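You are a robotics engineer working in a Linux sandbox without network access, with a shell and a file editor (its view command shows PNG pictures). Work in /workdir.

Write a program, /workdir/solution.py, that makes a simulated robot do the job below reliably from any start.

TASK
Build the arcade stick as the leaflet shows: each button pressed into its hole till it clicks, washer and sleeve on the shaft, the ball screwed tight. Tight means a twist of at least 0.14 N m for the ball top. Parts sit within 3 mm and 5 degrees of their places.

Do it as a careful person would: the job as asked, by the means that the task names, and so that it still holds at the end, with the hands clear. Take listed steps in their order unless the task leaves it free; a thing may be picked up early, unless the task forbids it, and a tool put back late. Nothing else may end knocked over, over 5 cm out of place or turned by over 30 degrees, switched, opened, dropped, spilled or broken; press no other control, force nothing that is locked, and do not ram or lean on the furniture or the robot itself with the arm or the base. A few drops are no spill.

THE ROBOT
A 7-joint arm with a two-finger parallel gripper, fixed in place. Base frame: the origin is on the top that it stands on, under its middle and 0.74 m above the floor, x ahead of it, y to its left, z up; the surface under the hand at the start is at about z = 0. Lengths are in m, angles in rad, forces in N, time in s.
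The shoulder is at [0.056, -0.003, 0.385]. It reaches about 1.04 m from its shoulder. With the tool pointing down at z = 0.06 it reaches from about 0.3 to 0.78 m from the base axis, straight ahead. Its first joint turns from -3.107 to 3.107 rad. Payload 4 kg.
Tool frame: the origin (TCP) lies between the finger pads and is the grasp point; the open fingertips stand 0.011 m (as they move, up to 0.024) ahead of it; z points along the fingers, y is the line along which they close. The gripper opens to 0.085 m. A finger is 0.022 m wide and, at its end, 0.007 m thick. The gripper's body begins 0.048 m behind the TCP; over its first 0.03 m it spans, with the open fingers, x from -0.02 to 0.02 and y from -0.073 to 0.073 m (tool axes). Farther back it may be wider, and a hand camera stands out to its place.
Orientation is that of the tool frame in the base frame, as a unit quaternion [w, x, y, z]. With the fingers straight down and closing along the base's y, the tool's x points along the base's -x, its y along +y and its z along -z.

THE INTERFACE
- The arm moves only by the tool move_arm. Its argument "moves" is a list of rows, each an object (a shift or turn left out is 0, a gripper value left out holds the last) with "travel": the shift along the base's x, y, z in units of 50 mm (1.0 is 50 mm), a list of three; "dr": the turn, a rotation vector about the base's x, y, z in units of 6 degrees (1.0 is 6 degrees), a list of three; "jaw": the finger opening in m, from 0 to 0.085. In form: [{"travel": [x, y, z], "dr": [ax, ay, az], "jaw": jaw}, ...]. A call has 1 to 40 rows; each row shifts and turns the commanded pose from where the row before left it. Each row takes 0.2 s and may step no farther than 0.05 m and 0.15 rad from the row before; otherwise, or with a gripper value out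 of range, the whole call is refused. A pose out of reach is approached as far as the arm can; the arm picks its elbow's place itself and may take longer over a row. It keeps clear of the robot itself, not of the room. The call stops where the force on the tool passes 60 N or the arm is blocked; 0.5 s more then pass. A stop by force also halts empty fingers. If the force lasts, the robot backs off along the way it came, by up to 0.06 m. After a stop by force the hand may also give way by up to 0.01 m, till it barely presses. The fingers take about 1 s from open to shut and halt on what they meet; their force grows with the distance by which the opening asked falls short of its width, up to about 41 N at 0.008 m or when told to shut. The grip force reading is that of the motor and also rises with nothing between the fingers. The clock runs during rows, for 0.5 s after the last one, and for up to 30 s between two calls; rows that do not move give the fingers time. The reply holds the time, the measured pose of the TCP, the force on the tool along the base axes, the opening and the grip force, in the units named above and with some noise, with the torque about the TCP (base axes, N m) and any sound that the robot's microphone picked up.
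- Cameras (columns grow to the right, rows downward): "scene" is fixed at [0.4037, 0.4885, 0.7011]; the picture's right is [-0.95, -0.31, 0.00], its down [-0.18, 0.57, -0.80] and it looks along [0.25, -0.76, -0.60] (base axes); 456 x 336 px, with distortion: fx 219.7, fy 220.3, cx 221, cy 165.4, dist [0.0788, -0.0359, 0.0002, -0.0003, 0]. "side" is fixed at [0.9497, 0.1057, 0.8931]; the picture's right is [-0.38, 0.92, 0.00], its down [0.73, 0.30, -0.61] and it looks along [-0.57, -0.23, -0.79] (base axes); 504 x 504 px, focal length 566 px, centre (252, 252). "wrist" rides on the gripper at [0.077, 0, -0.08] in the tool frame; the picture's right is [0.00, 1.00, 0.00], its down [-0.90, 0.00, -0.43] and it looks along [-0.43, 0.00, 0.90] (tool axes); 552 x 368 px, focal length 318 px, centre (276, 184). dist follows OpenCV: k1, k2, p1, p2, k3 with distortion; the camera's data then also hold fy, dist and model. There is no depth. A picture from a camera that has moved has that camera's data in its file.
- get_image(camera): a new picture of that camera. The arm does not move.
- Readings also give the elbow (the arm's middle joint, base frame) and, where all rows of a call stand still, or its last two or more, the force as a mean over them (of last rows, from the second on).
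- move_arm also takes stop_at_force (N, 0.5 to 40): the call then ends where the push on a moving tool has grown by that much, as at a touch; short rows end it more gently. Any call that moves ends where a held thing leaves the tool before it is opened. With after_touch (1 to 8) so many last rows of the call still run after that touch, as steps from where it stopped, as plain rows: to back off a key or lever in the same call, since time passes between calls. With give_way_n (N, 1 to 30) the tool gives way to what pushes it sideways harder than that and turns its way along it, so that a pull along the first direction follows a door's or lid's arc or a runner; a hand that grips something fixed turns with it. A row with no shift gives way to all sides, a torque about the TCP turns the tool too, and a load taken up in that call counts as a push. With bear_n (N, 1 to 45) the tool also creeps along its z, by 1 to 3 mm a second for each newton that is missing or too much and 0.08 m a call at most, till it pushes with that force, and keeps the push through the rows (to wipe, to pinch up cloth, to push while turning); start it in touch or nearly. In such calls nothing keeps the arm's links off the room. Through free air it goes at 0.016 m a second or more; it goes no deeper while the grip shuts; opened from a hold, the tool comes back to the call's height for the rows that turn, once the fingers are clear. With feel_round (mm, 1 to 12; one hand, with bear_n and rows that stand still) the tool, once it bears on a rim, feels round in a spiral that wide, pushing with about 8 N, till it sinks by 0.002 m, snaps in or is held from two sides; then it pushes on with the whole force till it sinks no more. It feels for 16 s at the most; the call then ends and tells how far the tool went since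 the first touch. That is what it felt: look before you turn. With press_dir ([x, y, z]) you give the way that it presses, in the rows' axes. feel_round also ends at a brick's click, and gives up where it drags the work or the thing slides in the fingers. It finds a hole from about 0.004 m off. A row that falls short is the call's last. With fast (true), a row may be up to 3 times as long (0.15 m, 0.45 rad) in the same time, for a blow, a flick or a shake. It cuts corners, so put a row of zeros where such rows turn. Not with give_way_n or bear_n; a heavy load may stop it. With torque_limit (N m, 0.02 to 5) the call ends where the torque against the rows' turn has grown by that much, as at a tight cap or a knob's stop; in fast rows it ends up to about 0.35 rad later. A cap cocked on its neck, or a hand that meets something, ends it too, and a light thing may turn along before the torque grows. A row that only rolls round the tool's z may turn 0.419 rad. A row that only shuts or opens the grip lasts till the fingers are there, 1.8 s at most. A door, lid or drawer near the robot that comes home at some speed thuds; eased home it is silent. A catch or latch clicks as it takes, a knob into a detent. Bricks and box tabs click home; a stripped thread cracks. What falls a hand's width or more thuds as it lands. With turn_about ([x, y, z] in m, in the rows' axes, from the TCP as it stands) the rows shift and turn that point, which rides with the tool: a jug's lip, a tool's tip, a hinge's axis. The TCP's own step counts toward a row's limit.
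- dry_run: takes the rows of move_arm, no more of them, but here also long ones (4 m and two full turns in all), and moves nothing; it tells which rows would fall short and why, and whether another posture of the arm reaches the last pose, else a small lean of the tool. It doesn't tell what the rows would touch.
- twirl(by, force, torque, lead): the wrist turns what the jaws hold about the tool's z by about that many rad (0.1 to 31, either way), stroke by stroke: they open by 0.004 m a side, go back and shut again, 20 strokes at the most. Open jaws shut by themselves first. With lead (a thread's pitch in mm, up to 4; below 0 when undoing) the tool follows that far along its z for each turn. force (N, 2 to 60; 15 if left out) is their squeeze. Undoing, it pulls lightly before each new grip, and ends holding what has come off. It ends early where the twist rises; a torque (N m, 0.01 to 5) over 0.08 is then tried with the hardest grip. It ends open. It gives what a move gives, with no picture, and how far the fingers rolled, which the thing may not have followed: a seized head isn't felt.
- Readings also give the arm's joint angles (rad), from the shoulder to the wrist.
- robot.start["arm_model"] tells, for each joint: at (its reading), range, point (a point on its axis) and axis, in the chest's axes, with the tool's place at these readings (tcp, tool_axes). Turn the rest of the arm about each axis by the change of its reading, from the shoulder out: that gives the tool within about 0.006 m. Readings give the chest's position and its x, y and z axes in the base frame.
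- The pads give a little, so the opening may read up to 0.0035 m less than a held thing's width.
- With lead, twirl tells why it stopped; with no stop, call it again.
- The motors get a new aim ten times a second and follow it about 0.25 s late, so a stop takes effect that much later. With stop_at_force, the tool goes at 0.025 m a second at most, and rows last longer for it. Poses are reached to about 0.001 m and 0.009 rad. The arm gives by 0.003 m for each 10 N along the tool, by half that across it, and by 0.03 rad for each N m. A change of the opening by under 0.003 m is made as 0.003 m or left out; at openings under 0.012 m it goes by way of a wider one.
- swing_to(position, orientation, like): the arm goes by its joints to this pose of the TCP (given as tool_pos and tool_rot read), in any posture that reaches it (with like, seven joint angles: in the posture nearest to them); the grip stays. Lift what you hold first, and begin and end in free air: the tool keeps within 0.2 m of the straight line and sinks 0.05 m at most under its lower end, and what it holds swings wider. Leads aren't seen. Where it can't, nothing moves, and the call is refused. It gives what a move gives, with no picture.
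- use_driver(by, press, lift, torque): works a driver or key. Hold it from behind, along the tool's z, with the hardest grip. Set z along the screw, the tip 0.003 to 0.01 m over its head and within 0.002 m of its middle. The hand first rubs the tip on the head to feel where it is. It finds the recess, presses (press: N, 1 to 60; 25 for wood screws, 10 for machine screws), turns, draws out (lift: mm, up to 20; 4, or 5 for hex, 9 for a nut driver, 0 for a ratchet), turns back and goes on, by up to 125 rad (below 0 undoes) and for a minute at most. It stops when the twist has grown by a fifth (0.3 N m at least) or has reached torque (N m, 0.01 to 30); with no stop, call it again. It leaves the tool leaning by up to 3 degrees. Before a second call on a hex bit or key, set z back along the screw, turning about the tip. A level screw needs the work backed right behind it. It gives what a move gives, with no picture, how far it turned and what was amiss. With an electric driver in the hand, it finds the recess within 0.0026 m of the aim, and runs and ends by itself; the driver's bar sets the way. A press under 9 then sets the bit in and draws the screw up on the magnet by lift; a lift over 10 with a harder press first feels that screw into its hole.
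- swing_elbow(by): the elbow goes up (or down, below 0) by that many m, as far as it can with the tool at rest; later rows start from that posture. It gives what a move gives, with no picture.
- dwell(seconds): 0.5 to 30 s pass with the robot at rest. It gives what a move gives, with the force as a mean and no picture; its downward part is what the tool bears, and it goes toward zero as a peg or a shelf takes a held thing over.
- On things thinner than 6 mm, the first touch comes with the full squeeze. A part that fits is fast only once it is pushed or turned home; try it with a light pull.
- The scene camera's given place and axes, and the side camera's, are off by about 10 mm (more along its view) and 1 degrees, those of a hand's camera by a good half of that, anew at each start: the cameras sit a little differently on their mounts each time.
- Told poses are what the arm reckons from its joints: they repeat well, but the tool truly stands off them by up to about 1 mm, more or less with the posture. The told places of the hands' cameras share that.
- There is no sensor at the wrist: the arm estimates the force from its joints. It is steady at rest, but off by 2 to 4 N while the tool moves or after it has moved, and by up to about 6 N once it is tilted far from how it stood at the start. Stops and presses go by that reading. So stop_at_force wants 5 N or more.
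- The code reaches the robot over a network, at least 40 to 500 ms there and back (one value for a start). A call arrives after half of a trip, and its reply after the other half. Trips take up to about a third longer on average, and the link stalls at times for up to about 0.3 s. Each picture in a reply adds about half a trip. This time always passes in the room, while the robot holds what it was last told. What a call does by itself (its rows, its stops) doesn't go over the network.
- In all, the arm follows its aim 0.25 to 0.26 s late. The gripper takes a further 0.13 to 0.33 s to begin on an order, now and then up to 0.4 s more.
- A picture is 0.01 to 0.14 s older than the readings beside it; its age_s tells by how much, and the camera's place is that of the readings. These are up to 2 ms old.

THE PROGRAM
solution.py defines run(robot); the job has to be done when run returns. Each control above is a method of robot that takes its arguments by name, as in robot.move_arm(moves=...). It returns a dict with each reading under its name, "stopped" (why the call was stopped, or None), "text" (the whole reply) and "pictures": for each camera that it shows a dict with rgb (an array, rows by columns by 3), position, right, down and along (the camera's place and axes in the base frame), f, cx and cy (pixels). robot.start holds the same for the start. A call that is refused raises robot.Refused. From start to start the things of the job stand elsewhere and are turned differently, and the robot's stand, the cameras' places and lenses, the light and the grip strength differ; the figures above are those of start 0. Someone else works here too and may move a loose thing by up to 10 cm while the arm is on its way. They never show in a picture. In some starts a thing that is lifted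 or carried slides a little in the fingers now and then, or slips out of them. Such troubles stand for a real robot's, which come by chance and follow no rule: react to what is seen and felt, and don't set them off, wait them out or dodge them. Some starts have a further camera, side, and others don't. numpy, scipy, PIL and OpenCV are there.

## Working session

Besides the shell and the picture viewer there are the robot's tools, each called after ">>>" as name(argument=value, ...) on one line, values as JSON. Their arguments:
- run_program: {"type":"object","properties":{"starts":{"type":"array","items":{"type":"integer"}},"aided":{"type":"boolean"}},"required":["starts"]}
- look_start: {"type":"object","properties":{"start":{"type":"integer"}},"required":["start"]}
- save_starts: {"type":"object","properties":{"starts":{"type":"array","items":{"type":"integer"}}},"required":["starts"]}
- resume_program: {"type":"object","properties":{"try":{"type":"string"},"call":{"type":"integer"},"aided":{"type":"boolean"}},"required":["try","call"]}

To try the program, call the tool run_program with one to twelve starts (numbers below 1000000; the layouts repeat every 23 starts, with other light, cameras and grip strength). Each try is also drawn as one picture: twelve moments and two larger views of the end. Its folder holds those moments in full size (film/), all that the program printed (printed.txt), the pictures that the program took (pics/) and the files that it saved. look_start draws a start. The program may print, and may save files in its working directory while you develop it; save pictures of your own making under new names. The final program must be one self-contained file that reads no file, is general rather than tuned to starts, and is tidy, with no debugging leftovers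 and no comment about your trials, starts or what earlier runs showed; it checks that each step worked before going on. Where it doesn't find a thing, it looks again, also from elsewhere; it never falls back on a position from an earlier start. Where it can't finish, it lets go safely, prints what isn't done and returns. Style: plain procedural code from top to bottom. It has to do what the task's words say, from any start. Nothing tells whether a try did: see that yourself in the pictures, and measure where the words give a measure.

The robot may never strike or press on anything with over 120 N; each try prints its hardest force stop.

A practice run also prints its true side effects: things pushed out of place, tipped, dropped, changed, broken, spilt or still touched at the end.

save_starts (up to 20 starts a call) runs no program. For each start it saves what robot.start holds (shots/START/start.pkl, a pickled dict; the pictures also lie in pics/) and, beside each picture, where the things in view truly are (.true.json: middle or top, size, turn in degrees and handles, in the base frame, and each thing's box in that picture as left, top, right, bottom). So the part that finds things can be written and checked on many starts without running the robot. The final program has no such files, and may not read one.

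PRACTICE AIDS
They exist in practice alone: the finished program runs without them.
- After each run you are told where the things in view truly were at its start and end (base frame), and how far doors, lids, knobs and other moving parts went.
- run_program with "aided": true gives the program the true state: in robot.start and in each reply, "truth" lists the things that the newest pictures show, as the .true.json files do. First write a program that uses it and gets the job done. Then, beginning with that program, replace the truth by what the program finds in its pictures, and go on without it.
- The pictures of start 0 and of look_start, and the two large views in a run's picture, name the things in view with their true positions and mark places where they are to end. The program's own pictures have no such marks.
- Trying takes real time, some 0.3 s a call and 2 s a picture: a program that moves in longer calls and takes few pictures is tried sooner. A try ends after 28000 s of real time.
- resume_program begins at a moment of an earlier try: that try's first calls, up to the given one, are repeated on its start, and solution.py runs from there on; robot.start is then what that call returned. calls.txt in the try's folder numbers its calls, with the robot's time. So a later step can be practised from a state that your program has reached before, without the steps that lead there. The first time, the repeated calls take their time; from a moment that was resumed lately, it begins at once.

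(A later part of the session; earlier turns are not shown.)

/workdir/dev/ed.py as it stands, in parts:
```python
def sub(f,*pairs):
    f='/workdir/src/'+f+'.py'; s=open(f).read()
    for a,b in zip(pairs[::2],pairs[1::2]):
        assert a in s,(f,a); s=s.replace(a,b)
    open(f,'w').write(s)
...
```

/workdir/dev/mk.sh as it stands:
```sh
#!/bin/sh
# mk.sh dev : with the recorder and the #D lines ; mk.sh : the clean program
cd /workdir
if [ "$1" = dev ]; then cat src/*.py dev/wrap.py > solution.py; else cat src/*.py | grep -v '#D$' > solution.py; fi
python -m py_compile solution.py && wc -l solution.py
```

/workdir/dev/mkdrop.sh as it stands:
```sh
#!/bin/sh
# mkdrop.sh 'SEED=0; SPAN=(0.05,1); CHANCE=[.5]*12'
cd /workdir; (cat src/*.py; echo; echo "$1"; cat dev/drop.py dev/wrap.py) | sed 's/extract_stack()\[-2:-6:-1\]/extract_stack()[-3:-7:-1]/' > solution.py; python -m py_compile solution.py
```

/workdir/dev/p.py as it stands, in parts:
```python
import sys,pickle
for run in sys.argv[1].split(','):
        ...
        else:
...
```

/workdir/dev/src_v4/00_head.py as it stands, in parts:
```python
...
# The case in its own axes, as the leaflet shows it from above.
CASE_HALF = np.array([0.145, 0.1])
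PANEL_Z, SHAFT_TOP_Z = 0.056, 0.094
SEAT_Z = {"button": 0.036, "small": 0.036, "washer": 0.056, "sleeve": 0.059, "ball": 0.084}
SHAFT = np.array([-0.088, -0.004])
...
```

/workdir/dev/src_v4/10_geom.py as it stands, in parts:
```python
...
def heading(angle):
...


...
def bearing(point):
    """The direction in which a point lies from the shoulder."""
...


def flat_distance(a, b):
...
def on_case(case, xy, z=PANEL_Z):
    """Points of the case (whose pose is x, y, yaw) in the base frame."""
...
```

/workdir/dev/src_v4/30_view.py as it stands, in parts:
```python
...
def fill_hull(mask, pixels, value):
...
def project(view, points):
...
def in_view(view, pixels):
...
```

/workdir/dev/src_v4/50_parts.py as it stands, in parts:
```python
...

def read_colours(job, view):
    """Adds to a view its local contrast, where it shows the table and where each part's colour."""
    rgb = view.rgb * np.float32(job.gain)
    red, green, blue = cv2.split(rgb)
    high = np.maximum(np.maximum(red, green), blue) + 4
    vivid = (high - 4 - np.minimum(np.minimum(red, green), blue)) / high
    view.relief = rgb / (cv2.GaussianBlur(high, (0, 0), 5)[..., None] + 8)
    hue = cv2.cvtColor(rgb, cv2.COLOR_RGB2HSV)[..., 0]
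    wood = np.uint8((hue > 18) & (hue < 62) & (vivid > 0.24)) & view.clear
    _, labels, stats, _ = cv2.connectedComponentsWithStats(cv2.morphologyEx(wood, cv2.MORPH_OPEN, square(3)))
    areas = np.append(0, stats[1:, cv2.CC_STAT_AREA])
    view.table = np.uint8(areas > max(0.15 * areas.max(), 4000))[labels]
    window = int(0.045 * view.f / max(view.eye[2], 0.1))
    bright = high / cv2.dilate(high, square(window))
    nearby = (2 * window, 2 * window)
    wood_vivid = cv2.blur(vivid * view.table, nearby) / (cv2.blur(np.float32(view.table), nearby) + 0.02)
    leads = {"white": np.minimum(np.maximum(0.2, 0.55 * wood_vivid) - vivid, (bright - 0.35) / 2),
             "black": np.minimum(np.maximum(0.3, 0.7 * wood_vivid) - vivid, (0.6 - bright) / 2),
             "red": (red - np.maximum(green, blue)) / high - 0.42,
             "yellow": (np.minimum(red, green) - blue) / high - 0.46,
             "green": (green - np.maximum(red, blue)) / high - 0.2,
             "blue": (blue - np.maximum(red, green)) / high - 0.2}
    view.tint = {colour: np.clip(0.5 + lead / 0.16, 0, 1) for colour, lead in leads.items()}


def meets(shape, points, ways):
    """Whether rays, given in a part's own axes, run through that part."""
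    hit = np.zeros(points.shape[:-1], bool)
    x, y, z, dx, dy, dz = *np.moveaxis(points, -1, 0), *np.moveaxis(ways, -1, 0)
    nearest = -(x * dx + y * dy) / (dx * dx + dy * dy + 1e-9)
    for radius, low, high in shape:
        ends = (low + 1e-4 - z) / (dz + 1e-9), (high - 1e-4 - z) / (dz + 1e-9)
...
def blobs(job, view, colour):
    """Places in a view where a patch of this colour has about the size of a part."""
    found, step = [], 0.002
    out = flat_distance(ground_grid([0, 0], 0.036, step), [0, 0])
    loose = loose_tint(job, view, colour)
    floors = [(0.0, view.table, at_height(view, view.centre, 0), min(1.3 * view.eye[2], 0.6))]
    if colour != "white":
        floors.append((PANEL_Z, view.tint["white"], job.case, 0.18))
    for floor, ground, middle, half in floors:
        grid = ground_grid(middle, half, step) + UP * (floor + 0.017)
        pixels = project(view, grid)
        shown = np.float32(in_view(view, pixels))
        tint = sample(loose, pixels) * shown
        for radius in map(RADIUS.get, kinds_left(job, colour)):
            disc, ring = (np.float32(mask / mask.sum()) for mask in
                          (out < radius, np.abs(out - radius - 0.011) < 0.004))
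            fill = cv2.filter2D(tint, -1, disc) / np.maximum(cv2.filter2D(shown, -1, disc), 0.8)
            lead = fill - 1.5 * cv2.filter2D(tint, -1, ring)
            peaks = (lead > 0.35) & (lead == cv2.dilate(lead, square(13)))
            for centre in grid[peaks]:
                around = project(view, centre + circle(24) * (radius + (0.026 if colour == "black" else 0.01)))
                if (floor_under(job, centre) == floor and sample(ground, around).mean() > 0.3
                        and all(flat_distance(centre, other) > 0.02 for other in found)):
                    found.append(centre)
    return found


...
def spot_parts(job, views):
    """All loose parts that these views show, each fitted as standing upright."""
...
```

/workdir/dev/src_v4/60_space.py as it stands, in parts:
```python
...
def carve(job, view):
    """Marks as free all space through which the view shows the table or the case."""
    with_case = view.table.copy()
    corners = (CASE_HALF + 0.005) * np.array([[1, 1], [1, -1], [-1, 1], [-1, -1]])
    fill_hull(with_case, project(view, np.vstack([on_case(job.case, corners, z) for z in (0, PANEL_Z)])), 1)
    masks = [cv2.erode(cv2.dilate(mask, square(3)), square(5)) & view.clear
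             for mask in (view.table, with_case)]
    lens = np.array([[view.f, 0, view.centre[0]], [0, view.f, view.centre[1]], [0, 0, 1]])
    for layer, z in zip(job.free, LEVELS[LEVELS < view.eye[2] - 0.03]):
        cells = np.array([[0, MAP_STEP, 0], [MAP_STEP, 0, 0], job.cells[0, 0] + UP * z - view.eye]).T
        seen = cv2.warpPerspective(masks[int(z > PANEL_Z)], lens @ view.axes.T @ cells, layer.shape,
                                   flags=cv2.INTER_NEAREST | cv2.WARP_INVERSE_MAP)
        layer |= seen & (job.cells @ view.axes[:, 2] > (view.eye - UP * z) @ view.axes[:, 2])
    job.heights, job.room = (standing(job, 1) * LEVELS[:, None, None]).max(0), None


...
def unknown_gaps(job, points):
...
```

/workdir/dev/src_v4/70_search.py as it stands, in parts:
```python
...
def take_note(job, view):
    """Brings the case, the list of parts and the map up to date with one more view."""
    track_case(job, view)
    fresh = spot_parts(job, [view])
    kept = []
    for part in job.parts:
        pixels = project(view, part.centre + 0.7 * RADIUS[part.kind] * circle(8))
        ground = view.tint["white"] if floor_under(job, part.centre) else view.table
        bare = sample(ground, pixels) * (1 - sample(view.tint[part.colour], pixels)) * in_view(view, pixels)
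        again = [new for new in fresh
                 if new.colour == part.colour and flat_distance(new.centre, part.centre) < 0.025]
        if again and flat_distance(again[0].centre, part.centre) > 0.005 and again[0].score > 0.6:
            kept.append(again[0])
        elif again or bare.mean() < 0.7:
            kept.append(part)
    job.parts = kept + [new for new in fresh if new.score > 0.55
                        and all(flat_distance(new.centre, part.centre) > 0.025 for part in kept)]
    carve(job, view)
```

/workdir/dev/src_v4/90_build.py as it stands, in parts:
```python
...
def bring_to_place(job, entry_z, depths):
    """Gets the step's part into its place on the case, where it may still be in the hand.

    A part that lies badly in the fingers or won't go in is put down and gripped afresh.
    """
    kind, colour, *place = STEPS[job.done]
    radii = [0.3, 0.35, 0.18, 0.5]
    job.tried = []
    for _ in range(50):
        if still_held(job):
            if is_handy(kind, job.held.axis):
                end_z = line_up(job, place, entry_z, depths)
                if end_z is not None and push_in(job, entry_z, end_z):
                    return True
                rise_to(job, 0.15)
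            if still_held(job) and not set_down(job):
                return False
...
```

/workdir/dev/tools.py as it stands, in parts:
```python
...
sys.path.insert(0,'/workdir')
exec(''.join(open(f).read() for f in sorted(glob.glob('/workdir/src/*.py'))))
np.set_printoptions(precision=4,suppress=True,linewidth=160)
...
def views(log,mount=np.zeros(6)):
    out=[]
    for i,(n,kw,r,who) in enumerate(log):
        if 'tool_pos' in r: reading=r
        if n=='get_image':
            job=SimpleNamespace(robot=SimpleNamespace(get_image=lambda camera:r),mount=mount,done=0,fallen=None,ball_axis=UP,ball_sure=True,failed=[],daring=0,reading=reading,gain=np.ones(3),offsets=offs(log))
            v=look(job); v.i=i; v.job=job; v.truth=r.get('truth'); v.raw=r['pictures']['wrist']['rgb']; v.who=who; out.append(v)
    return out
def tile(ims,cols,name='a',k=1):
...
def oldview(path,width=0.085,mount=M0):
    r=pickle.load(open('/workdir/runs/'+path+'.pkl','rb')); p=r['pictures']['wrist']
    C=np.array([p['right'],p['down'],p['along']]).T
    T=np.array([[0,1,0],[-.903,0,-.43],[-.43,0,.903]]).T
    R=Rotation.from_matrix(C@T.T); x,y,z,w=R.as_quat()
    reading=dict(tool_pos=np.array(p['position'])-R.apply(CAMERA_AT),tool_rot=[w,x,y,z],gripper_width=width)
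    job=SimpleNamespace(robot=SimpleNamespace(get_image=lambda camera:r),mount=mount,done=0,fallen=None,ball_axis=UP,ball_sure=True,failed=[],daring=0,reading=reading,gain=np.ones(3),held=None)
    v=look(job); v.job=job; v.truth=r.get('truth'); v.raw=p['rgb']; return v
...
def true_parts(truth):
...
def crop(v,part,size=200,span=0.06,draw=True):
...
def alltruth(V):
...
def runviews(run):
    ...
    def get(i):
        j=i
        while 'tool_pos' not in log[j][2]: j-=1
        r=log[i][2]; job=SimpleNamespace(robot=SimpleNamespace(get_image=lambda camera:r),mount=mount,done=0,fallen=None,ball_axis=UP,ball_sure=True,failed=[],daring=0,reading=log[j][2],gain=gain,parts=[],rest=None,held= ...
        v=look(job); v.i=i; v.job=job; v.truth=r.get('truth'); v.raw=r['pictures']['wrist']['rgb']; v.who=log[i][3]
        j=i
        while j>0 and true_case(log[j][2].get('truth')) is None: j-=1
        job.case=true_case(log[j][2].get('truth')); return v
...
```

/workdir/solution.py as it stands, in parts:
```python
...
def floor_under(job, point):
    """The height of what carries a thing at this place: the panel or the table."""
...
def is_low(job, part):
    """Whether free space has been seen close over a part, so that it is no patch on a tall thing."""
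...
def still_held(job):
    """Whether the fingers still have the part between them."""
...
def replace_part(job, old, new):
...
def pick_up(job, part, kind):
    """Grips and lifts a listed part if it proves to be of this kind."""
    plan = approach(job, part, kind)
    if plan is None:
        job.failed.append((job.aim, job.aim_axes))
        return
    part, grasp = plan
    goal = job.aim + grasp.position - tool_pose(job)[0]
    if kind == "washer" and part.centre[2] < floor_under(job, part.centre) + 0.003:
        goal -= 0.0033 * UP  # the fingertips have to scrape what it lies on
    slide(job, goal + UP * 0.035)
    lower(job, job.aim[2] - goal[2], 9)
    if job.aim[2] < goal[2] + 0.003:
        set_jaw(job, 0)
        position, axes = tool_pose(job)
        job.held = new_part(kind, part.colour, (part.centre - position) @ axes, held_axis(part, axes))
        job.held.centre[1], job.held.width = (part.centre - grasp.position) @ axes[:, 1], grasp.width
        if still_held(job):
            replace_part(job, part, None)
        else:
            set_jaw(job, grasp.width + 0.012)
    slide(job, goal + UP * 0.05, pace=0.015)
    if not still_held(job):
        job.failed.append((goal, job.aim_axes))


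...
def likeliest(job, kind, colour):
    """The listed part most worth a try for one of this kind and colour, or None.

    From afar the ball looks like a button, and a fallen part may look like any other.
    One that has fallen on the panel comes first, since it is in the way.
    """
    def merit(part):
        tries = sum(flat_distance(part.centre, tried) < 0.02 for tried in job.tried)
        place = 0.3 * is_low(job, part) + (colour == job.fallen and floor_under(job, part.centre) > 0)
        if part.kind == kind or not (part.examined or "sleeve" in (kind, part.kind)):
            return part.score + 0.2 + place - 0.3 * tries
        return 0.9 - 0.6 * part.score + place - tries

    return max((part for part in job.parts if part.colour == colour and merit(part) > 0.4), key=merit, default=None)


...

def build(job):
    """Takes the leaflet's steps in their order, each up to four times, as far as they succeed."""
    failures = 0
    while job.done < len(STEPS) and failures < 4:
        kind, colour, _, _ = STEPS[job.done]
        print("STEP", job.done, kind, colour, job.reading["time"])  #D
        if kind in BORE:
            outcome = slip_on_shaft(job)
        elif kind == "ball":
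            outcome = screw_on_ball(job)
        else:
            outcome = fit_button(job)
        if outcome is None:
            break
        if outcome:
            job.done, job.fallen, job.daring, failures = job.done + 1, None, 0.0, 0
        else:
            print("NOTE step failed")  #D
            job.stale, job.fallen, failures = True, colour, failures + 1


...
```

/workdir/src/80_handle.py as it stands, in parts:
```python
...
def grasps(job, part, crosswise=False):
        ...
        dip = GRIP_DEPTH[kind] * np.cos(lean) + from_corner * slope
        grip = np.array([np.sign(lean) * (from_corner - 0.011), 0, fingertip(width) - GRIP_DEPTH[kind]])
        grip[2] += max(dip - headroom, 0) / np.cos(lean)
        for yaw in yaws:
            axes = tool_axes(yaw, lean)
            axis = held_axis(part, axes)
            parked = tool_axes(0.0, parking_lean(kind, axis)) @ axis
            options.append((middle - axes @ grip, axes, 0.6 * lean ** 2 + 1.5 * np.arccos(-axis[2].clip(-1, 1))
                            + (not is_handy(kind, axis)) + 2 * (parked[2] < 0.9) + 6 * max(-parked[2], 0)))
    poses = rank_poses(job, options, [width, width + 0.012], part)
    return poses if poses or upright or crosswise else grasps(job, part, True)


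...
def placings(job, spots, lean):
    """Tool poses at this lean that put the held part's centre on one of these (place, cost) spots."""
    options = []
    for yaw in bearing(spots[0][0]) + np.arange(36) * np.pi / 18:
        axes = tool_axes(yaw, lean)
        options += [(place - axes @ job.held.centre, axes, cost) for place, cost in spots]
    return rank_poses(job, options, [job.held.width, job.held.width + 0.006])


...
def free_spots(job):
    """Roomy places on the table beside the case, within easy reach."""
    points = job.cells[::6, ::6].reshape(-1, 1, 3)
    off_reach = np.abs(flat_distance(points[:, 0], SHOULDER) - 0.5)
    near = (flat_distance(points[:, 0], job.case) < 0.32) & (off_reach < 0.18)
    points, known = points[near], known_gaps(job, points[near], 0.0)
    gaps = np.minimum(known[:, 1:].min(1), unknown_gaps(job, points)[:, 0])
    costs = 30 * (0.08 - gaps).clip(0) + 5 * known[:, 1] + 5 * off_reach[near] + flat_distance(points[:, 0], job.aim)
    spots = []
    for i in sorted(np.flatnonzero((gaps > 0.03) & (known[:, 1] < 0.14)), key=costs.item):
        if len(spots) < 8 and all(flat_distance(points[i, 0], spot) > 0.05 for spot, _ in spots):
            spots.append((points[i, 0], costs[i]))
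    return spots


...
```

View /workdir/view/a.png

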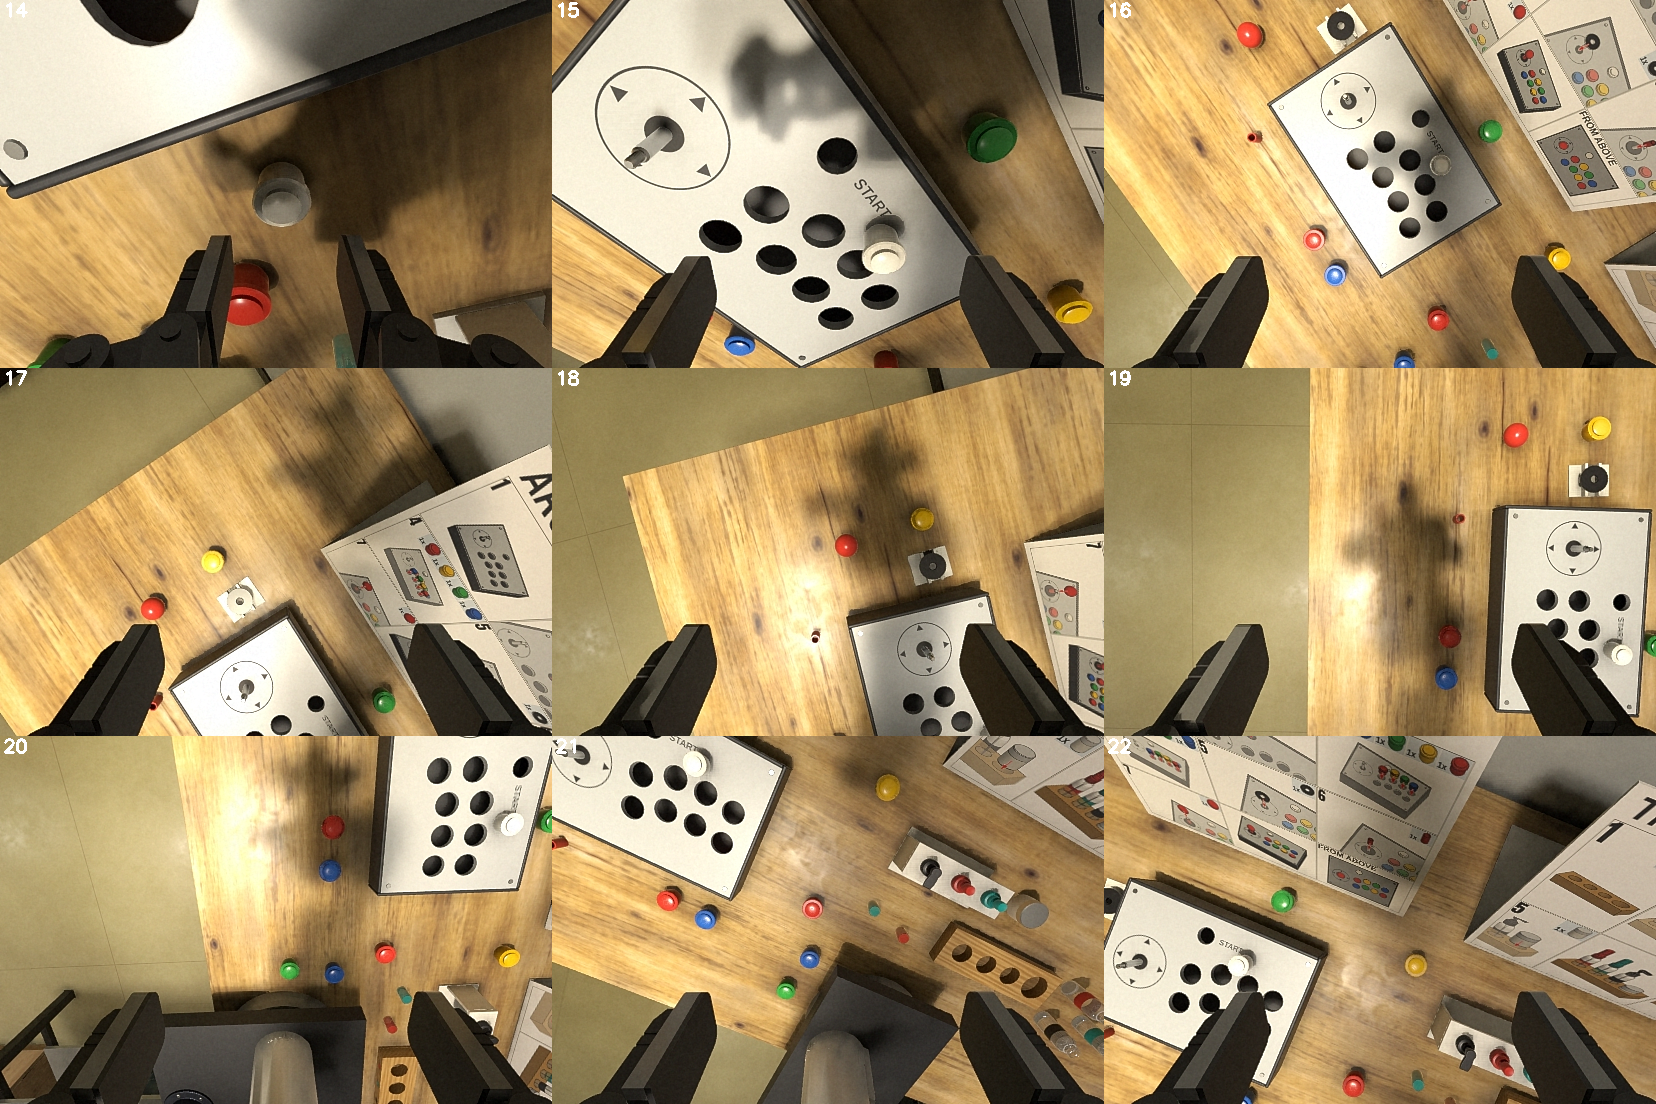

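```bash
cd /workdir/dev && cat > t13.py <<'E'
from tools import *
ims=[]
runs=['027_start12']+[d.split('/')[-1] for d in sorted(glob.glob('/workdir/runs/024_*')+glob.glob('/workdir/runs/027_start1[46]')+glob.glob('/workdir/runs/027_start20'))]
for run in runs:
    log,get=runviews(run)
    idx=[i for i,l in enumerate(log) if l[0]=='get_image' and ('line_up' in l[3] or run=='027_start12' and 'search' in l[3])]
    idx=idx[:2]+idx[9:11] if run=='027_start12' else idx[2::2]
    n=0
    for i in idx:
        v=get(i); job=v.job
        w=[p for p in true_parts(v.truth) if p.colour=='white']
        if not w or not in_view(v,project(v,w[0].centre[None]))[0]: continue
        rgb=v.rgb*np.float32(job.gain); high=rgb.max(-1)+4
        warm=(rgb[...,0]-rgb[...,2])/(high+20)
        a=crop(v,w[0],130,0.09,False); raw=v.raw
        v.raw=cv2.applyColorMap(np.uint8(np.clip((warm+0.05)/0.25,0,1)*255),cv2.COLORMAP_JET)[:,:,::-1].copy()
        ims+=[a,crop(v,w[0],130,0.09,False)]; n+=1
        if n==3: break
tile(ims,12)
E
python t13.py >/dev/null
```

```text
(no output)
```

View /workdir/view/a.png

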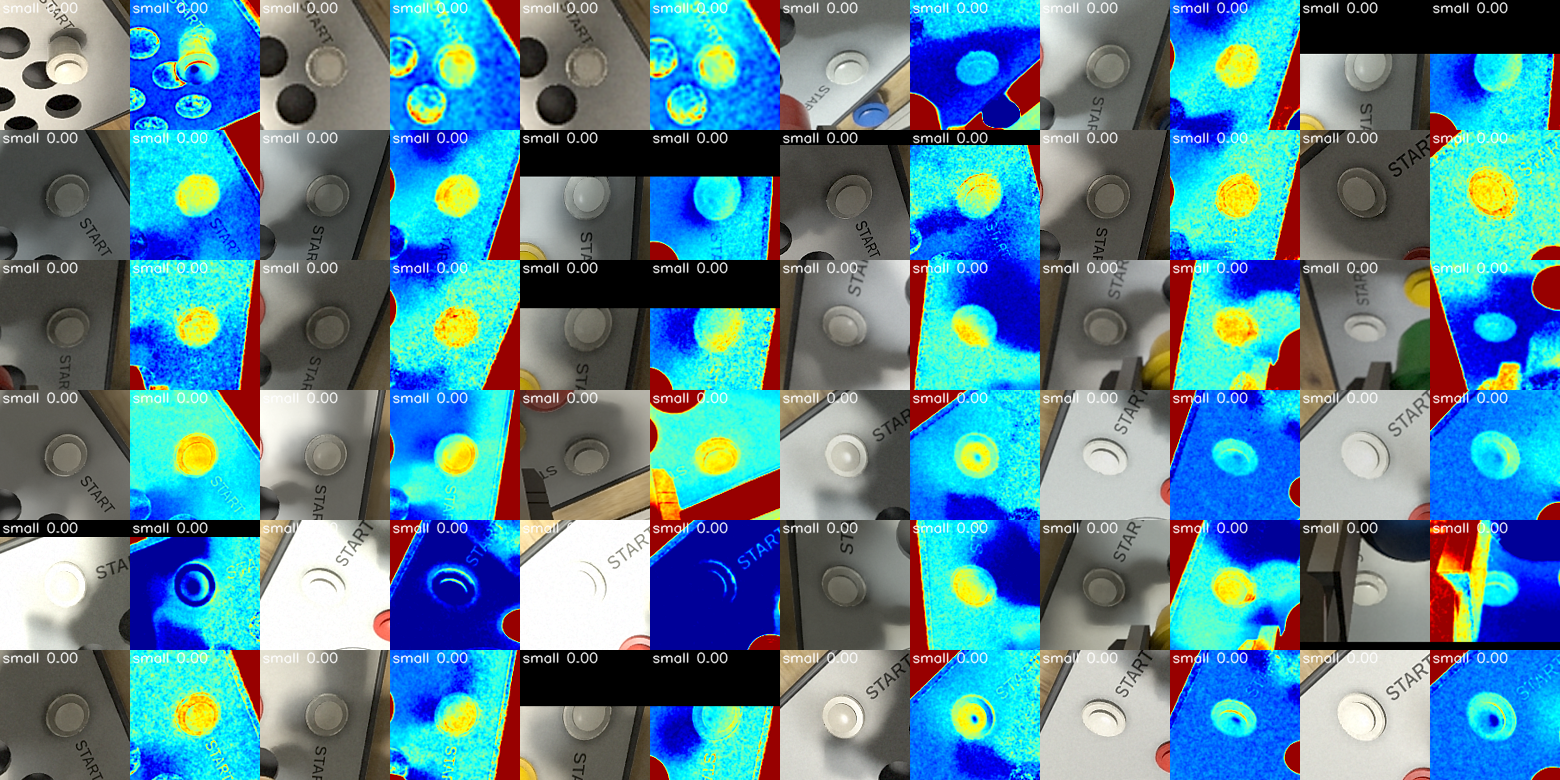

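```bash
cd /workdir/dev && cat ed.py && python - <<'E'
import re
def rep(f,old,new):
    p='/workdir/src/'+f; s=open(p).read(); assert s.count(old)==1,(f,old,s.count(old)); open(p,'w').write(s.replace(old,new))
rep('00_head.py','CASE_HALF = np.array([0.145, 0.1])\n','CASE_HALF = np.array([0.145, 0.1])\nCORNERS = np.array([[1, 1], [1, -1], [-1, 1], [-1, -1]])\n')
rep('60_space.py','(CASE_HALF + 0.005) * np.array([[1, 1], [1, -1], [-1, 1], [-1, -1]])','(CASE_HALF + 0.005) * CORNERS')
rep('50_parts.py','''    view.tint = {colour: np.clip(0.5 + lead / 0.16, 0, 1) for colour, lead in leads.items()}
''','''    view.tint = {colour: np.clip(0.5 + lead / 0.16, 0, 1) for colour, lead in leads.items()}
    view.pale = view.tint["white"]
    if white_is_missing(job):  # on the panel it shows only by being creamier
        off_panel = np.ones_like(high)
        fill_hull(off_panel, project(view, on_case(job.case, CASE_HALF * CORNERS)), 0)
        cream = np.uint8(np.clip(80 + 500 * (red - blue) / (high + 20), 0, 255))
        lead = cv2.blur(np.float32(cream), (3, 3)) - cv2.medianBlur(cream, min(2 * window + 1, 201))
        view.tint["white"] = np.minimum(view.pale, np.maximum((lead - 4) / 12, off_panel))
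''')
rep('50_parts.py','''def read_colours(job, view):''','''def white_is_missing(job):
    """Whether the table has been searched in vain for the white button."""
    return job.fallen == "white" and job.daring > 0


def read_colours(job, view):''')
rep('50_parts.py','''    if colour != "white":
        floors.append((PANEL_Z, view.tint["white"], job.case, 0.18))''','''    if colour != "white" or white_is_missing(job):
        floors.append((PANEL_Z, view.pale, job.case, 0.18))''')
rep('70_search.py','ground = view.tint["white"] if','ground = view.pale if')
# parking
rep('80_handle.py','+ 2 * (parked[2] < 0.9) + 6','+ 4 * (parked[2] < 0.9) + 6')
rep('80_handle.py','''    """Tool poses at this lean that put the held part's centre on one of these (place, cost) spots."""
''','''    """Tool poses at this lean that put the held part's centre on one of these (place, cost) spots.

    A part on its side is easiest to grip again if its top points away from the robot.
    """
''')
rep('80_handle.py','''        options += [(place - axes @ job.held.centre, axes, cost) for place, cost in spots]
''','''        options += [(place - axes @ job.held.centre, axes, cost - 1.5 * heading(bearing(place)) @ axes @ job.held.axis)
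                    for place, cost in spots]
''')
rep('80_handle.py','''    gaps = np.minimum(known[:, 1:].min(1), unknown_gaps(job, points)[:, 0])
    costs = 30 * (0.08 - gaps).clip(0) + 5 * known[:, 1] + 5 * off_reach[near] + flat_distance(points[:, 0], job.aim)
''','''    unknown = unknown_gaps(job, points)[:, 0]
    gaps = np.minimum(known[:, 1:].min(1), unknown)
    costs = (30 * (0.08 - gaps).clip(0) + 10 * (0.14 - unknown).clip(0) + 5 * known[:, 1] + 5 * off_reach[near]
             + flat_distance(points[:, 0], job.aim))
''')
rep('90_build.py','for _ in range(50):','for _ in range(90):')
E
grep -n 'tint\["white"\]' ../src/*.py; grep -n '\[\[1, 1\]\|\[1, -1\]' ../src/*.py
cat > t14.py <<'E'
from tools import *
ims=[]
for run,who in [('027_start12','search')]+[(d.split('/')[-1],'get_bearings') for d in sorted(glob.glob('/workdir/runs/024_*'))]+[('027_start16','search'),('027_start14','search'),('027_start20','search')]:
    log,get=runviews(run)
    idx=[i for i,l in enumerate(log) if l[0]=='get_image' and who in l[3]][:9]
    V=[get(i) for i in idx]
    job=V[-1].job; job.fallen='white'; job.daring=0.006; job.done=0
    for v in V: read_colours(job,v)
    TP=[p for p in true_parts(alltruth(V)) if p.colour=='white']
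    P=[p for p in spot_parts(job,V) if p.colour=='white']
    print(run,len(V),[p.centre.round(3) for p in TP],[(p.centre.round(3).tolist(),round(p.score,2)) for p in P])
    if who=='search': ims+=[v.tint['white']*255 for v in V[:2]]+[V[5].tint['white']*255]
tile(ims,3,k=0.8)
E
python t14.py | grep -v "^cal\|^mount"
```

```text
def sub(f,*pairs):
    f='/workdir/src/'+f+'.py'; s=open(f).read()
    for a,b in zip(pairs[::2],pairs[1::2]):
        assert a in s,(f,a); s=s.replace(a,b)
    open(f,'w').write(s)
def redef(f,text):
    """replace (or append) top-level functions by name"""
    import re
    f='/workdir/src/'+f+'.py'; s=open(f).read()
    for chunk in re.split(r'\n\n\n(?=def )',text.strip('\n')):
        name=re.match(r'def (\w+)',chunk).group(1)
        m=re.search(r'^def '+name+r'\(.*?(?=\n\n\n|\n*\Z)',s,re.S|re.M)
        s=s[:m.start()]+chunk+s[m.end():] if m else s.rstrip('\n')+'\n\n\n'+chunk+'\n'
    open(f,'w').write(s)
../src/50_parts.py:33:    view.pale = view.tint["white"]
../src/50_parts.py:39:        view.tint["white"] = np.minimum(view.pale, np.maximum((lead - 4) / 12, off_panel))
../src/00_head.py:31:CORNERS = np.array([[1, 1], [1, -1], [-1, 1], [-1, -1]])
../src/10_geom.py:71:    fore = upper @ Rotation.from_euler("YZ", joints[3:5] * [1, -1]).as_matrix()
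../src/10_geom.py:72:    hand = fore @ Rotation.from_euler("YZ", joints[5:] * [1, -1]).as_matrix()
027_start12 9 [array([ 0.396, -0.302,  0.076])] [([-0.068, -0.33, 0.02], np.float32(0.75)), ([0.395, -0.303, 0.076], np.float32(0.74)), ([-0.162, -0.454, 0.02], np.float32(0.66)), ([0.436, -0.454, 0.02], np.float32(0.66)), ([-0.294, -0.169, 0.02], np.float32(0.64)), ([0.576, -0.453, 0.02], np.float32(0.62)), ([-0.049, -0.315, 0.02], np.float32(0.62)), ([-0.384, -0.219, 0.02], np.float32(0.61)), ([0.467, -0.26, 0.076], np.float32(0.6)), ([0.1, -0.453, 0.02], np.float32(0.6)), ([-0.066, -0.302, 0.02], np.float32(0.59)), ([0.425, -0.23, 0.076], np.float32(0.58)), ([0.461, -0.217, 0.076], np.float32(0.58)), ([0.228, -0.454, 0.02], np.float32(0.57)), ([-0.016, -0.291, 0.02], np.float32(0.54)), ([0.104, -0.523, 0.02], np.float32(0.54)), ([0.533, -0.246, 0.076], np.float32(0.54)), ([0.9, -0.53, 0.02], np.float32(0.52)), ([-0.275, -0.246, 0.02], np.float32(0.52)), ([-0.136, -0.331, 0.02], np.float32(0.51)), ([-0.037, -0.452, 0.02], np.float32(0.49))]
024_start27 9 [array([0.598, 0.043, 0.02 ])] [([0.598, 0.043, 0.02], np.float32(0.97)), ([0.069, -0.071, 0.02], np.float32(0.84)), ([0.316, -0.117, 0.02], np.float32(0.69)), ([0.095, -0.238, 0.02], np.float32(0.68)), ([1.142, 0.443, 0.02], np.float32(0.68)), ([0.337, -0.138, 0.02], np.float32(0.62)), ([0.604, -0.037, 0.02], np.float32(0.6)), ([0.382, -0.104, 0.02], np.float32(0.57)), ([0.435, -0.047, 0.02], np.float32(0.56)), ([0.418, 0.002, 0.02], np.float32(0.55)), ([0.093, -0.033, 0.02], np.float32(0.54)), ([0.411, -0.224, 0.02], np.float32(0.54)), ([0.883, 0.245, 0.02], np.float32(0.54)), ([0.273, -0.177, 0.02], np.float32(0.53)), ([0.53, -0.102, 0.02], np.float32(0.53))]
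024_start33 9 [array([ 0.223, -0.403,  0.02 ])] [([0.221, -0.404, 0.02], np.float32(0.89)), ([0.196, -0.296, 0.02], np.float32(0.78)), ([0.335, -0.473, 0.02], np.float32(0.64)), ([0.2, -0.455, 0.02], np.float32(0.64)), ([0.645, -0.474, 0.02], np.float32(0.59)), ([0.705, -0.471, 0.02], np.float32(0.5)), ([0.505, -0.474, 0.02], np.float32(0.49))]
024_start35 9 [array([ 0.249, -0.224,  0.02 ])] [([0.246, -0.225, 0.02], np.float32(0.96)), ([0.25, -0.456, 0.02], np.float32(0.71)), ([0.049, -0.376, 0.02], np.float32(0.67)), ([0.099, -0.449, 0.02], np.float32(0.64)), ([0.551, -0.455, 0.02], np.float32(0.6)), ([0.5, -0.454, 0.02], np.float32(0.59)), ([0.621, -0.455, 0.02], np.float32(0.59)), ([0.224, -0.456, 0.02], np.float32(0.56)), ([0.425, -0.226, 0.076], np.float32(0.56)), ([0.406, -0.454, 0.02], np.float32(0.54)), ([0.531, -0.24, 0.076], np.float32(0.53))]
024_start36 9 [array([ 0.245, -0.244,  0.02 ])] [([0.243, -0.245, 0.02], np.float32(0.94)), ([0.999, -0.52, 0.02], np.float32(0.72)), ([0.034, -0.335, 0.02], np.float32(0.71)), ([0.327, -0.455, 0.02], np.float32(0.66)), ([0.033, -0.306, 0.02], np.float32(0.66)), ([0.197, -0.293, 0.02], np.float32(0.64)), ([0.072, -0.336, 0.02], np.float32(0.61)), ([-0.054, -0.452, 0.02], np.float32(0.6)), ([0.202, -0.448, 0.02], np.float32(0.59)), ([0.086, -0.299, 0.02], np.float32(0.55)), ([0.603, -0.456, 0.02], np.float32(0.52)), ([-0.036, -0.318, 0.02], np.float32(0.5)), ([0.722, -0.455, 0.02], np.float32(0.49)), ([0.198, -0.223, 0.02], np.float32(0.49))]
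024_start37 9 [array([ 0.606, -0.182,  0.02 ])] [([0.606, -0.185, 0.02], np.float32(0.95)), ([0.908, -0.269, 0.02], np.float32(0.67)), ([0.764, -0.319, 0.02], np.float32(0.64)), ([0.651, 0.012, 0.02], np.float32(0.64)), ([0.663, -0.242, 0.02], np.float32(0.63)), ([0.742, -0.101, 0.02], np.float32(0.58)), ([0.746, -0.343, 0.02], np.float32(0.56)), ([0.04, -0.004, 0.02], np.float32(0.53)), ([0.678, -0.192, 0.02], np.float32(0.51)), ([0.837, -0.198, 0.02], np.float32(0.5)), ([0.737, -0.318, 0.02], np.float32(0.49))]
024_start39 9 [array([ 0.176, -0.143,  0.02 ])] [([0.176, -0.142, 0.02], np.float32(1.0)), ([-0.014, -0.329, 0.02], np.float32(0.78)), ([0.078, -0.299, 0.02], np.float32(0.65)), ([-0.315, -0.223, 0.02], np.float32(0.62)), ([-0.014, -0.301, 0.02], np.float32(0.61)), ([0.153, -0.448, 0.02], np.float32(0.6)), ([0.368, -0.46, 0.02], np.float32(0.6)), ([0.269, -0.456, 0.02], np.float32(0.6)), ([0.024, -0.299, 0.02], np.float32(0.54)), ([-0.276, -0.348, 0.02], np.float32(0.54)), ([0.323, -0.457, 0.02], np.float32(0.53)), ([0.544, -0.46, 0.02], np.float32(0.53)), ([0.122, -0.295, 0.02], np.float32(0.51)), ([-0.227, -0.244, 0.02], np.float32(0.5)), ([-0.084, -0.315, 0.02], np.float32(0.5)), ([0.482, -0.265, 0.076], np.float32(0.49)), ([-0.311, -0.19, 0.02], np.float32(0.48)), ([0.482, -0.227, 0.076], np.float32(0.48))]
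024_start41 9 [array([ 0.19 , -0.401,  0.02 ])] [([0.305, -0.451, 0.02], np.float32(0.98)), ([0.188, -0.402, 0.02], np.float32(0.95)), ([0.035, -0.309, 0.02], np.float32(0.71)), ([0.469, -0.46, 0.02], np.float32(0.68)), ([0.18, -0.34, 0.02], np.float32(0.67)), ([0.035, -0.337, 0.02], np.float32(0.64)), ([0.074, -0.338, 0.02], np.float32(0.63)), ([0.202, -0.452, 0.02], np.float32(0.55)), ([0.443, -0.089, 0.076], np.float32(0.54)), ([0.537, -0.09, 0.076], np.float32(0.52)), ([0.556, -0.46, 0.02], np.float32(0.51)), ([-0.033, -0.335, 0.02], np.float32(0.51)), ([0.456, -0.13, 0.076], np.float32(0.51)), ([0.701, -0.464, 0.02], np.float32(0.51)), ([0.036, -0.45, 0.02], np.float32(0.5)), ([0.191, -0.297, 0.02], np.float32(0.5))]
024_start43 9 [array([ 0.511, -0.028,  0.02 ])] [([0.511, -0.028, 0.02], np.float32(0.97)), ([0.261, -0.18, 0.02], np.float32(0.79)), ([0.208, -0.249, 0.02], np.float32(0.63)), ([0.477, 0.25, 0.076], np.float32(0.6)), ([0.612, -0.055, 0.02], np.float32(0.58)), ([0.294, -0.016, 0.02], np.float32(0.56)), ([0.34, -0.078, 0.02], np.float32(0.53)), ([0.345, -0.057, 0.02], np.float32(0.51)), ([0.374, -0.165, 0.02], np.float32(0.49)), ([0.726, -0.172, 0.02], np.float32(0.48))]
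027_start16 9 [array([ 0.491, -0.321,  0.056])] [([-0.014, -0.331, 0.02], np.float32(0.75)), ([0.268, -0.46, 0.02], np.float32(0.64)), ([0.112, -0.3, 0.02], np.float32(0.64)), ([0.448, -0.469, 0.02], np.float32(0.64)), ([0.412, -0.459, 0.02], np.float32(0.61)), ([0.152, -0.449, 0.02], np.float32(0.59)), ([-0.005, -0.299, 0.02], np.float32(0.57)), ([0.472, -0.461, 0.02], np.float32(0.55)), ([0.49, -0.316, 0.076], np.float32(0.54)), ([-0.273, -0.365, 0.02], np.float32(0.54)), ([0.149, -0.295, 0.02], np.float32(0.53)), ([-0.083, -0.316, 0.02], np.float32(0.5)), ([0.133, -0.331, 0.02], np.float32(0.5)), ([0.158, -0.616, 0.02], np.float32(0.49))]
027_start14 9 [array([0.421, 0.054, 0.056])] [([0.428, 0.225, 0.02], np.float32(0.65)), ([0.908, -0.267, 0.02], np.float32(0.63)), ([0.765, -0.315, 0.02], np.float32(0.62)), ([0.656, 0.009, 0.02], np.float32(0.57)), ([0.669, -0.181, 0.02], np.float32(0.56)), ([-0.436, -0.145, 0.02], np.float32(0.56)), ([0.423, 0.052, 0.076], np.float32(0.55)), ([0.633, -0.218, 0.02], np.float32(0.54)), ([0.743, -0.101, 0.02], np.float32(0.53)), ([0.484, 0.171, 0.02], np.float32(0.52))]
027_start20 9 [array([0.508, 0.292, 0.056])] [([0.261, -0.21, 0.02], np.float32(0.69)), ([0.611, -0.053, 0.02], np.float32(0.66)), ([0.239, -0.186, 0.02], np.float32(0.66)), ([0.462, -0.175, 0.02], np.float32(0.65)), ([0.971, 0.441, 0.02], np.float32(0.63)), ([0.32, -0.101, 0.02], np.float32(0.6)), ([0.272, -0.149, 0.02], np.float32(0.58)), ([0.298, -0.016, 0.02], np.float32(0.57)), ([0.212, -0.259, 0.02], np.float32(0.56)), ([0.306, -0.178, 0.02], np.float32(0.55)), ([0.506, 0.288, 0.076], np.float32(0.54)), ([0.351, -0.099, 0.02], np.float32(0.54)), ([0.346, -0.29, 0.02], np.float32(0.53)), ([0.514, 0.167, 0.076], np.float32(0.53))]
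```

View /workdir/view/a.png

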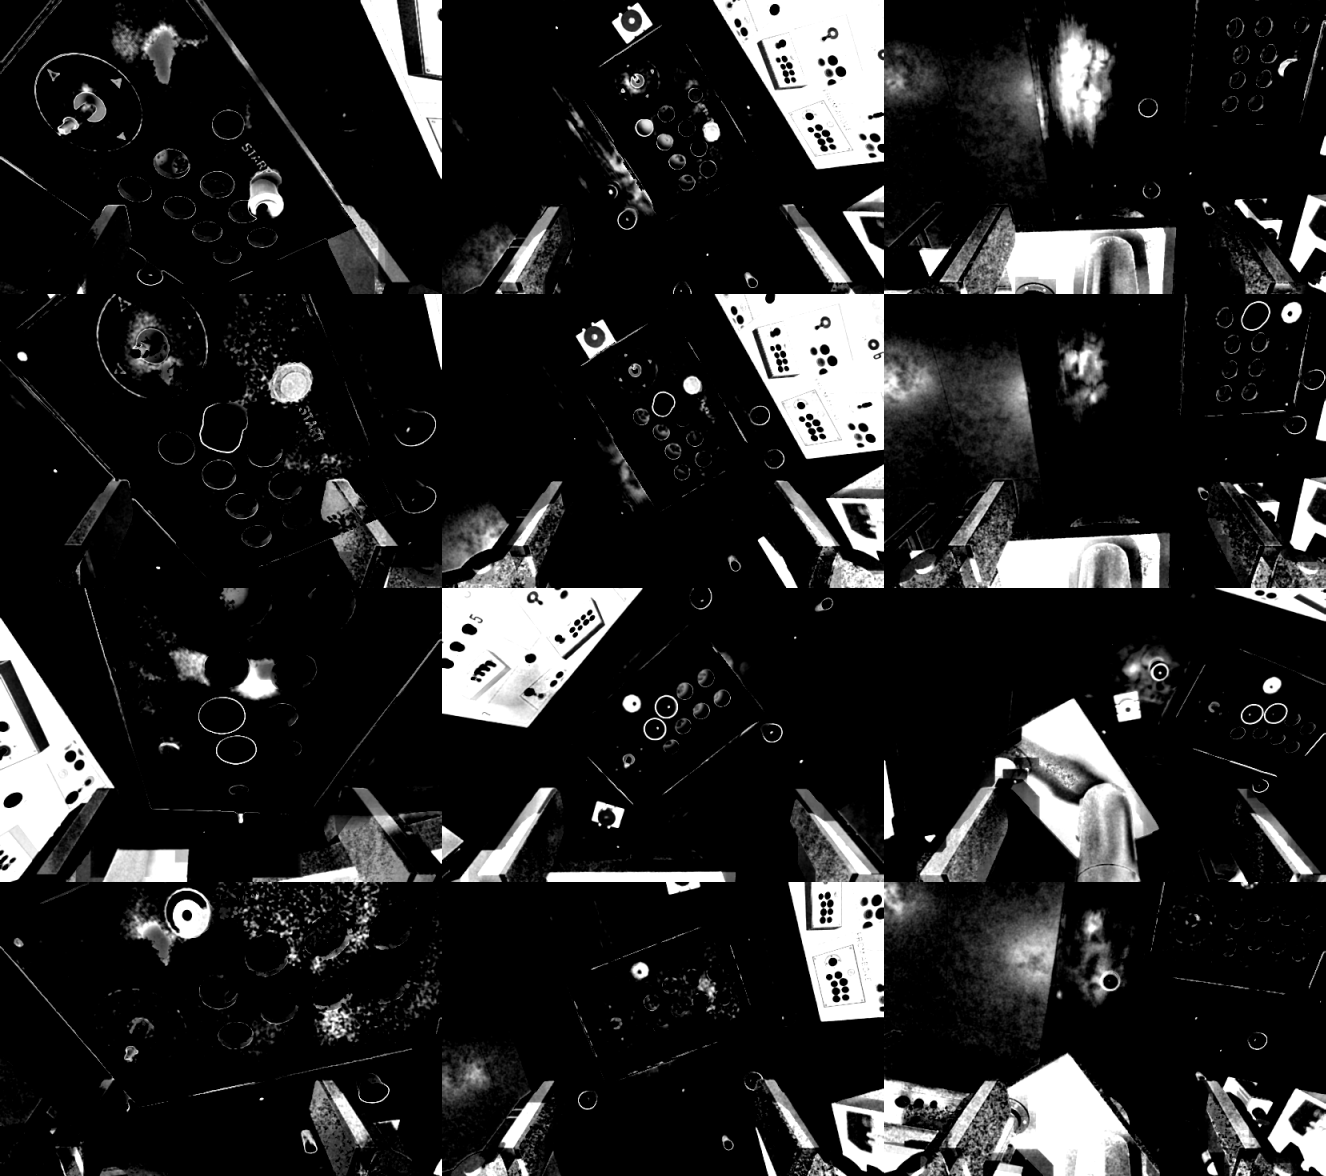

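```bash
cd /workdir/dev && python - <<'E'
from ed import *
sub('50_parts','''def white_is_missing(job):
    """Whether the table has been searched in vain for the white button."""
    return job.fallen == "white" and job.daring > 0


''','',
'    if white_is_missing(job):  # on the panel it shows only by being creamier','    if job.fallen == "white" and not job.held:  # on the panel it shows only by being creamier',
'if colour != "white" or white_is_missing(job):','if colour != "white" or job.fallen == "white":')
sub('80_handle','''        place = 0.3 * is_low(job, part) + (colour == job.fallen and floor_under(job, part.centre) > 0)
''','''        place = 0.3 * is_low(job, part) + (job.fallen == colour != "white" and floor_under(job, part.centre) > 0)
''',
'    One that has fallen on the panel comes first','    A coloured one that has fallen on the panel comes first',
'''        if still_held(job):
            replace_part(job, part, None)
        else:
''','''        if still_held(job):  # white patches left on the panel are then no parts
            job.parts = [other for other in job.parts if other is not part
                         and not (other.colour == "white" and floor_under(job, other.centre))]
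            job.room = None
        else:
''')
E
sed -i 's/done=0,fallen=None,/done=0,fallen=None,held=None,/; s/,held=None)$/)/; s/rest=None,held=None,/rest=None,/' tools.py; cd ..; dev/mk.sh dev && sed -i 's/while job.done < len(STEPS) and failures < 4/while job.done < 2 and failures < 4/; s/            build(job)$/            job.stale, job.fallen = True, "white"; build(job)/' solution.py; sed -n 46,56p runs/027_start12/calls.txt
```

```text
1697 solution.py
46 114.1 s move_arm
47 116.8 s swing_to
48 117.1 s get_image
49 119.4 s swing_to
50 121.5 s swing_to
51 121.7 s get_image
52 124.4 s swing_to
53 124.7 s get_image
54 127.3 s swing_to
55 127.6 s get_image
56 130.8 s swing_to
```

>>> resume_program(try="027_start12", call=48, aided=true)

```text
start 12: the program ran to its end; ended at 325 s after 94 calls; force stops 0; side effects: none; picture: runs/028_start12/film.png
truly, at the start (base frame, m): arcade stick case middle [0.446, -0.249, 0.047], turned 179.0 degrees; dust washer middle [0.637, -0.297, 0.016], turned -88.0 degrees; shaft sleeve middle [0.575, -0.099, 0.012], turned -20.0 degrees; red arcade button middle [0.398, -0.089, 0.014], turned 27.0 degrees; yellow arcade button middle [0.709, -0.297, 0.014], turned -123.0 degrees; green arcade button middle [0.165, -0.017, 0.014], turned 177.0 degrees; blue arcade button middle [0.335, -0.085, 0.014], turned 178.0 degrees; blue arcade button middle [0.154, -0.093, 0.014], turned -52.0 degrees; green arcade button middle [0.39, -0.397, 0.014], turned 148.0 degrees; yellow arcade button middle [0.171, -0.384, 0.014], turned 178.0 degrees; red arcade button middle [0.188, -0.178, 0.014], turned 158.0 degrees; small arcade button middle [0.249, -0.224, 0.014], turned -126.0 degrees; ball top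 middle [0.699, -0.179, 0.016], turned -99.0 degrees; arcade stick leaflet middle [0.425, -0.539, 0.133], turned 180.0 degrees; washer rest middle [0.637, -0.297, 0.007], turned -88.0 degrees; black lotion pump middle [0.083, -0.315, 0.111], slid to -0.0 (shut 0.0, open 0.006)
truly, at the end (base frame, m): arcade stick case middle [0.446, -0.249, 0.047], turned 179.0 degrees; dust washer middle [0.637, -0.297, 0.016], turned -88.0 degrees; shaft sleeve middle [0.575, -0.099, 0.012], turned -20.0 degrees; red arcade button middle [0.462, -0.258, 0.051], turned 60.0 degrees; yellow arcade button middle [0.709, -0.297, 0.014], turned -123.0 degrees; green arcade button middle [0.165, -0.017, 0.014], turned 177.0 degrees; blue arcade button middle [0.335, -0.085, 0.014], turned 178.0 degrees; blue arcade button middle [0.154, -0.093, 0.014], turned -52.0 degrees; green arcade button middle [0.39, -0.397, 0.014], turned 148.0 degrees; yellow arcade button middle [0.171, -0.384, 0.014], turned 178.0 degrees; red arcade button middle [0.188, -0.178, 0.014], turned 158.0 degrees; small arcade button middle [0.461, -0.316, 0.051], turned -135.0 degrees; ball top middle [0.699, -0.179, 0.016], turned -99.0 degrees; washer rest middle [0.637, -0.297, 0.007], turned -88.0 degrees; arcade stick leaflet middle [0.425, -0.539, 0.133], turned 180.0 degrees; black lotion pump middle [0.083, -0.315, 0.111], slid to -0.0 (shut 0.0, open 0.006)
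truly, parts that move: black lotion pump slides from 0 (shut) to 6 (open) mm: -0 at the start, -0 to -0 on the way, -0 at the end; red mist button slides from 0 (shut) to 5 (open) mm: -0 at the start, -0 to -0 on the way, -0 at the end
Not done: yellow button, green button, blue button, blue button, green button, yellow button, red button, black washer, red sleeve, red ball
```

```bash
cd /workdir && python dev/p.py 028_start12 | cut -c1-150
```

```text
26 STEP 0 small white 168.3
50 grasp [-0.73  0.62  0.01  1.8  -0.    0.72  0.36] lean 0.0 doubt 0.069 0.027000000000000003
52 seen white small [ 0.3949 -0.3022  0.076 ] [0. 0. 1.] 0.87
55 seen white small [ 0.3955 -0.3027  0.076 ] [0. 0. 1.] 0.82
62 hold [-0.   0.  18.4] ([-0.4, 0.8, 18.4], 0.0, 0.78) ([0.9, 0.7, 16.7], 0.02, 0.88)
63 case [ 0.446  -0.25    3.1277  0.0569] shift [  0.3   0.6 -53.6]
66 hold [-0.4  0.8 18.4] ([-0.3, 0.8, 18.4], 0.0, 0.81) ([0.6, 0.7, 17.0], 0.0, 0.85)
67 case [ 0.4459 -0.2502  3.1291  0.0569] shift [ 0.3 -0.8 -6.7]
70 pushed to 0.0438 of 0.044 [-1.2, -1.9, 0.3]
76 move_arm ['slide', 'lower', 'press_on'] [0.4606, -0.3154, 0.0887] [-2.0, -1.0, 1.3] 0.0 ['heard: snap', 'stopped in row 23: the force on the tool c
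77 pressed 0 -0.0001 True
79 STEP 1 button red 274.5
84 grasp [-0.25  0.62  0.02  2.18 -0.03  0.34 -0.84] lean 0.0 doubt 0.104 0.033
86 seen red button [ 0.3974 -0.089   0.02  ] [0. 0. 1.] 0.95
89 seen red button [ 0.3977 -0.0889  0.02  ] [0. 0. 1.] 0.91
97 hold [-0.2  0.  17.9] ([-1.2, 0.9, 17.9], 0.0, 0.92) ([-2.1, 1.0, 19.2], 0.01, 0.95)
98 case [ 0.4455 -0.2498  3.1266  0.0553] shift [  2.6   1.2 -53.7]
101 hold [-1.2  0.9 17.9] ([-1.0, 1.0, 17.9], 0.0, 0.81) ([-3.0, 0.9, 20.1], 0.06, 0.84)
102 case [ 0.4457 -0.2495  3.1265  0.0557] shift [ 0.2  0.7 -6.9]
105 pushed to 0.0439 of 0.044 [-0.3, -1.2, 1.0]
111 move_arm ['slide', 'lower', 'press_on'] [0.4612, -0.2581, 0.0889] [-3.0, -0.1, 1.7] 0.0 ['heard: snap', 'stopped in row 24: the force on the tool 
112 pressed 1 0.0001 True
115 Not done: yellow button, green button, blue button, blue button, green button, yellow button, red button, black washer, red sleeve, red ball
```

```bash
cd /workdir; dev/mkdrop.sh 'SEED=6; VEL=[0,0,0.1]; SPAN=(0.0,0.9); CHANCE=[0.9]+[0.3]*8+[0.5,0.3,0.2]'
```

```text
(no output)
```

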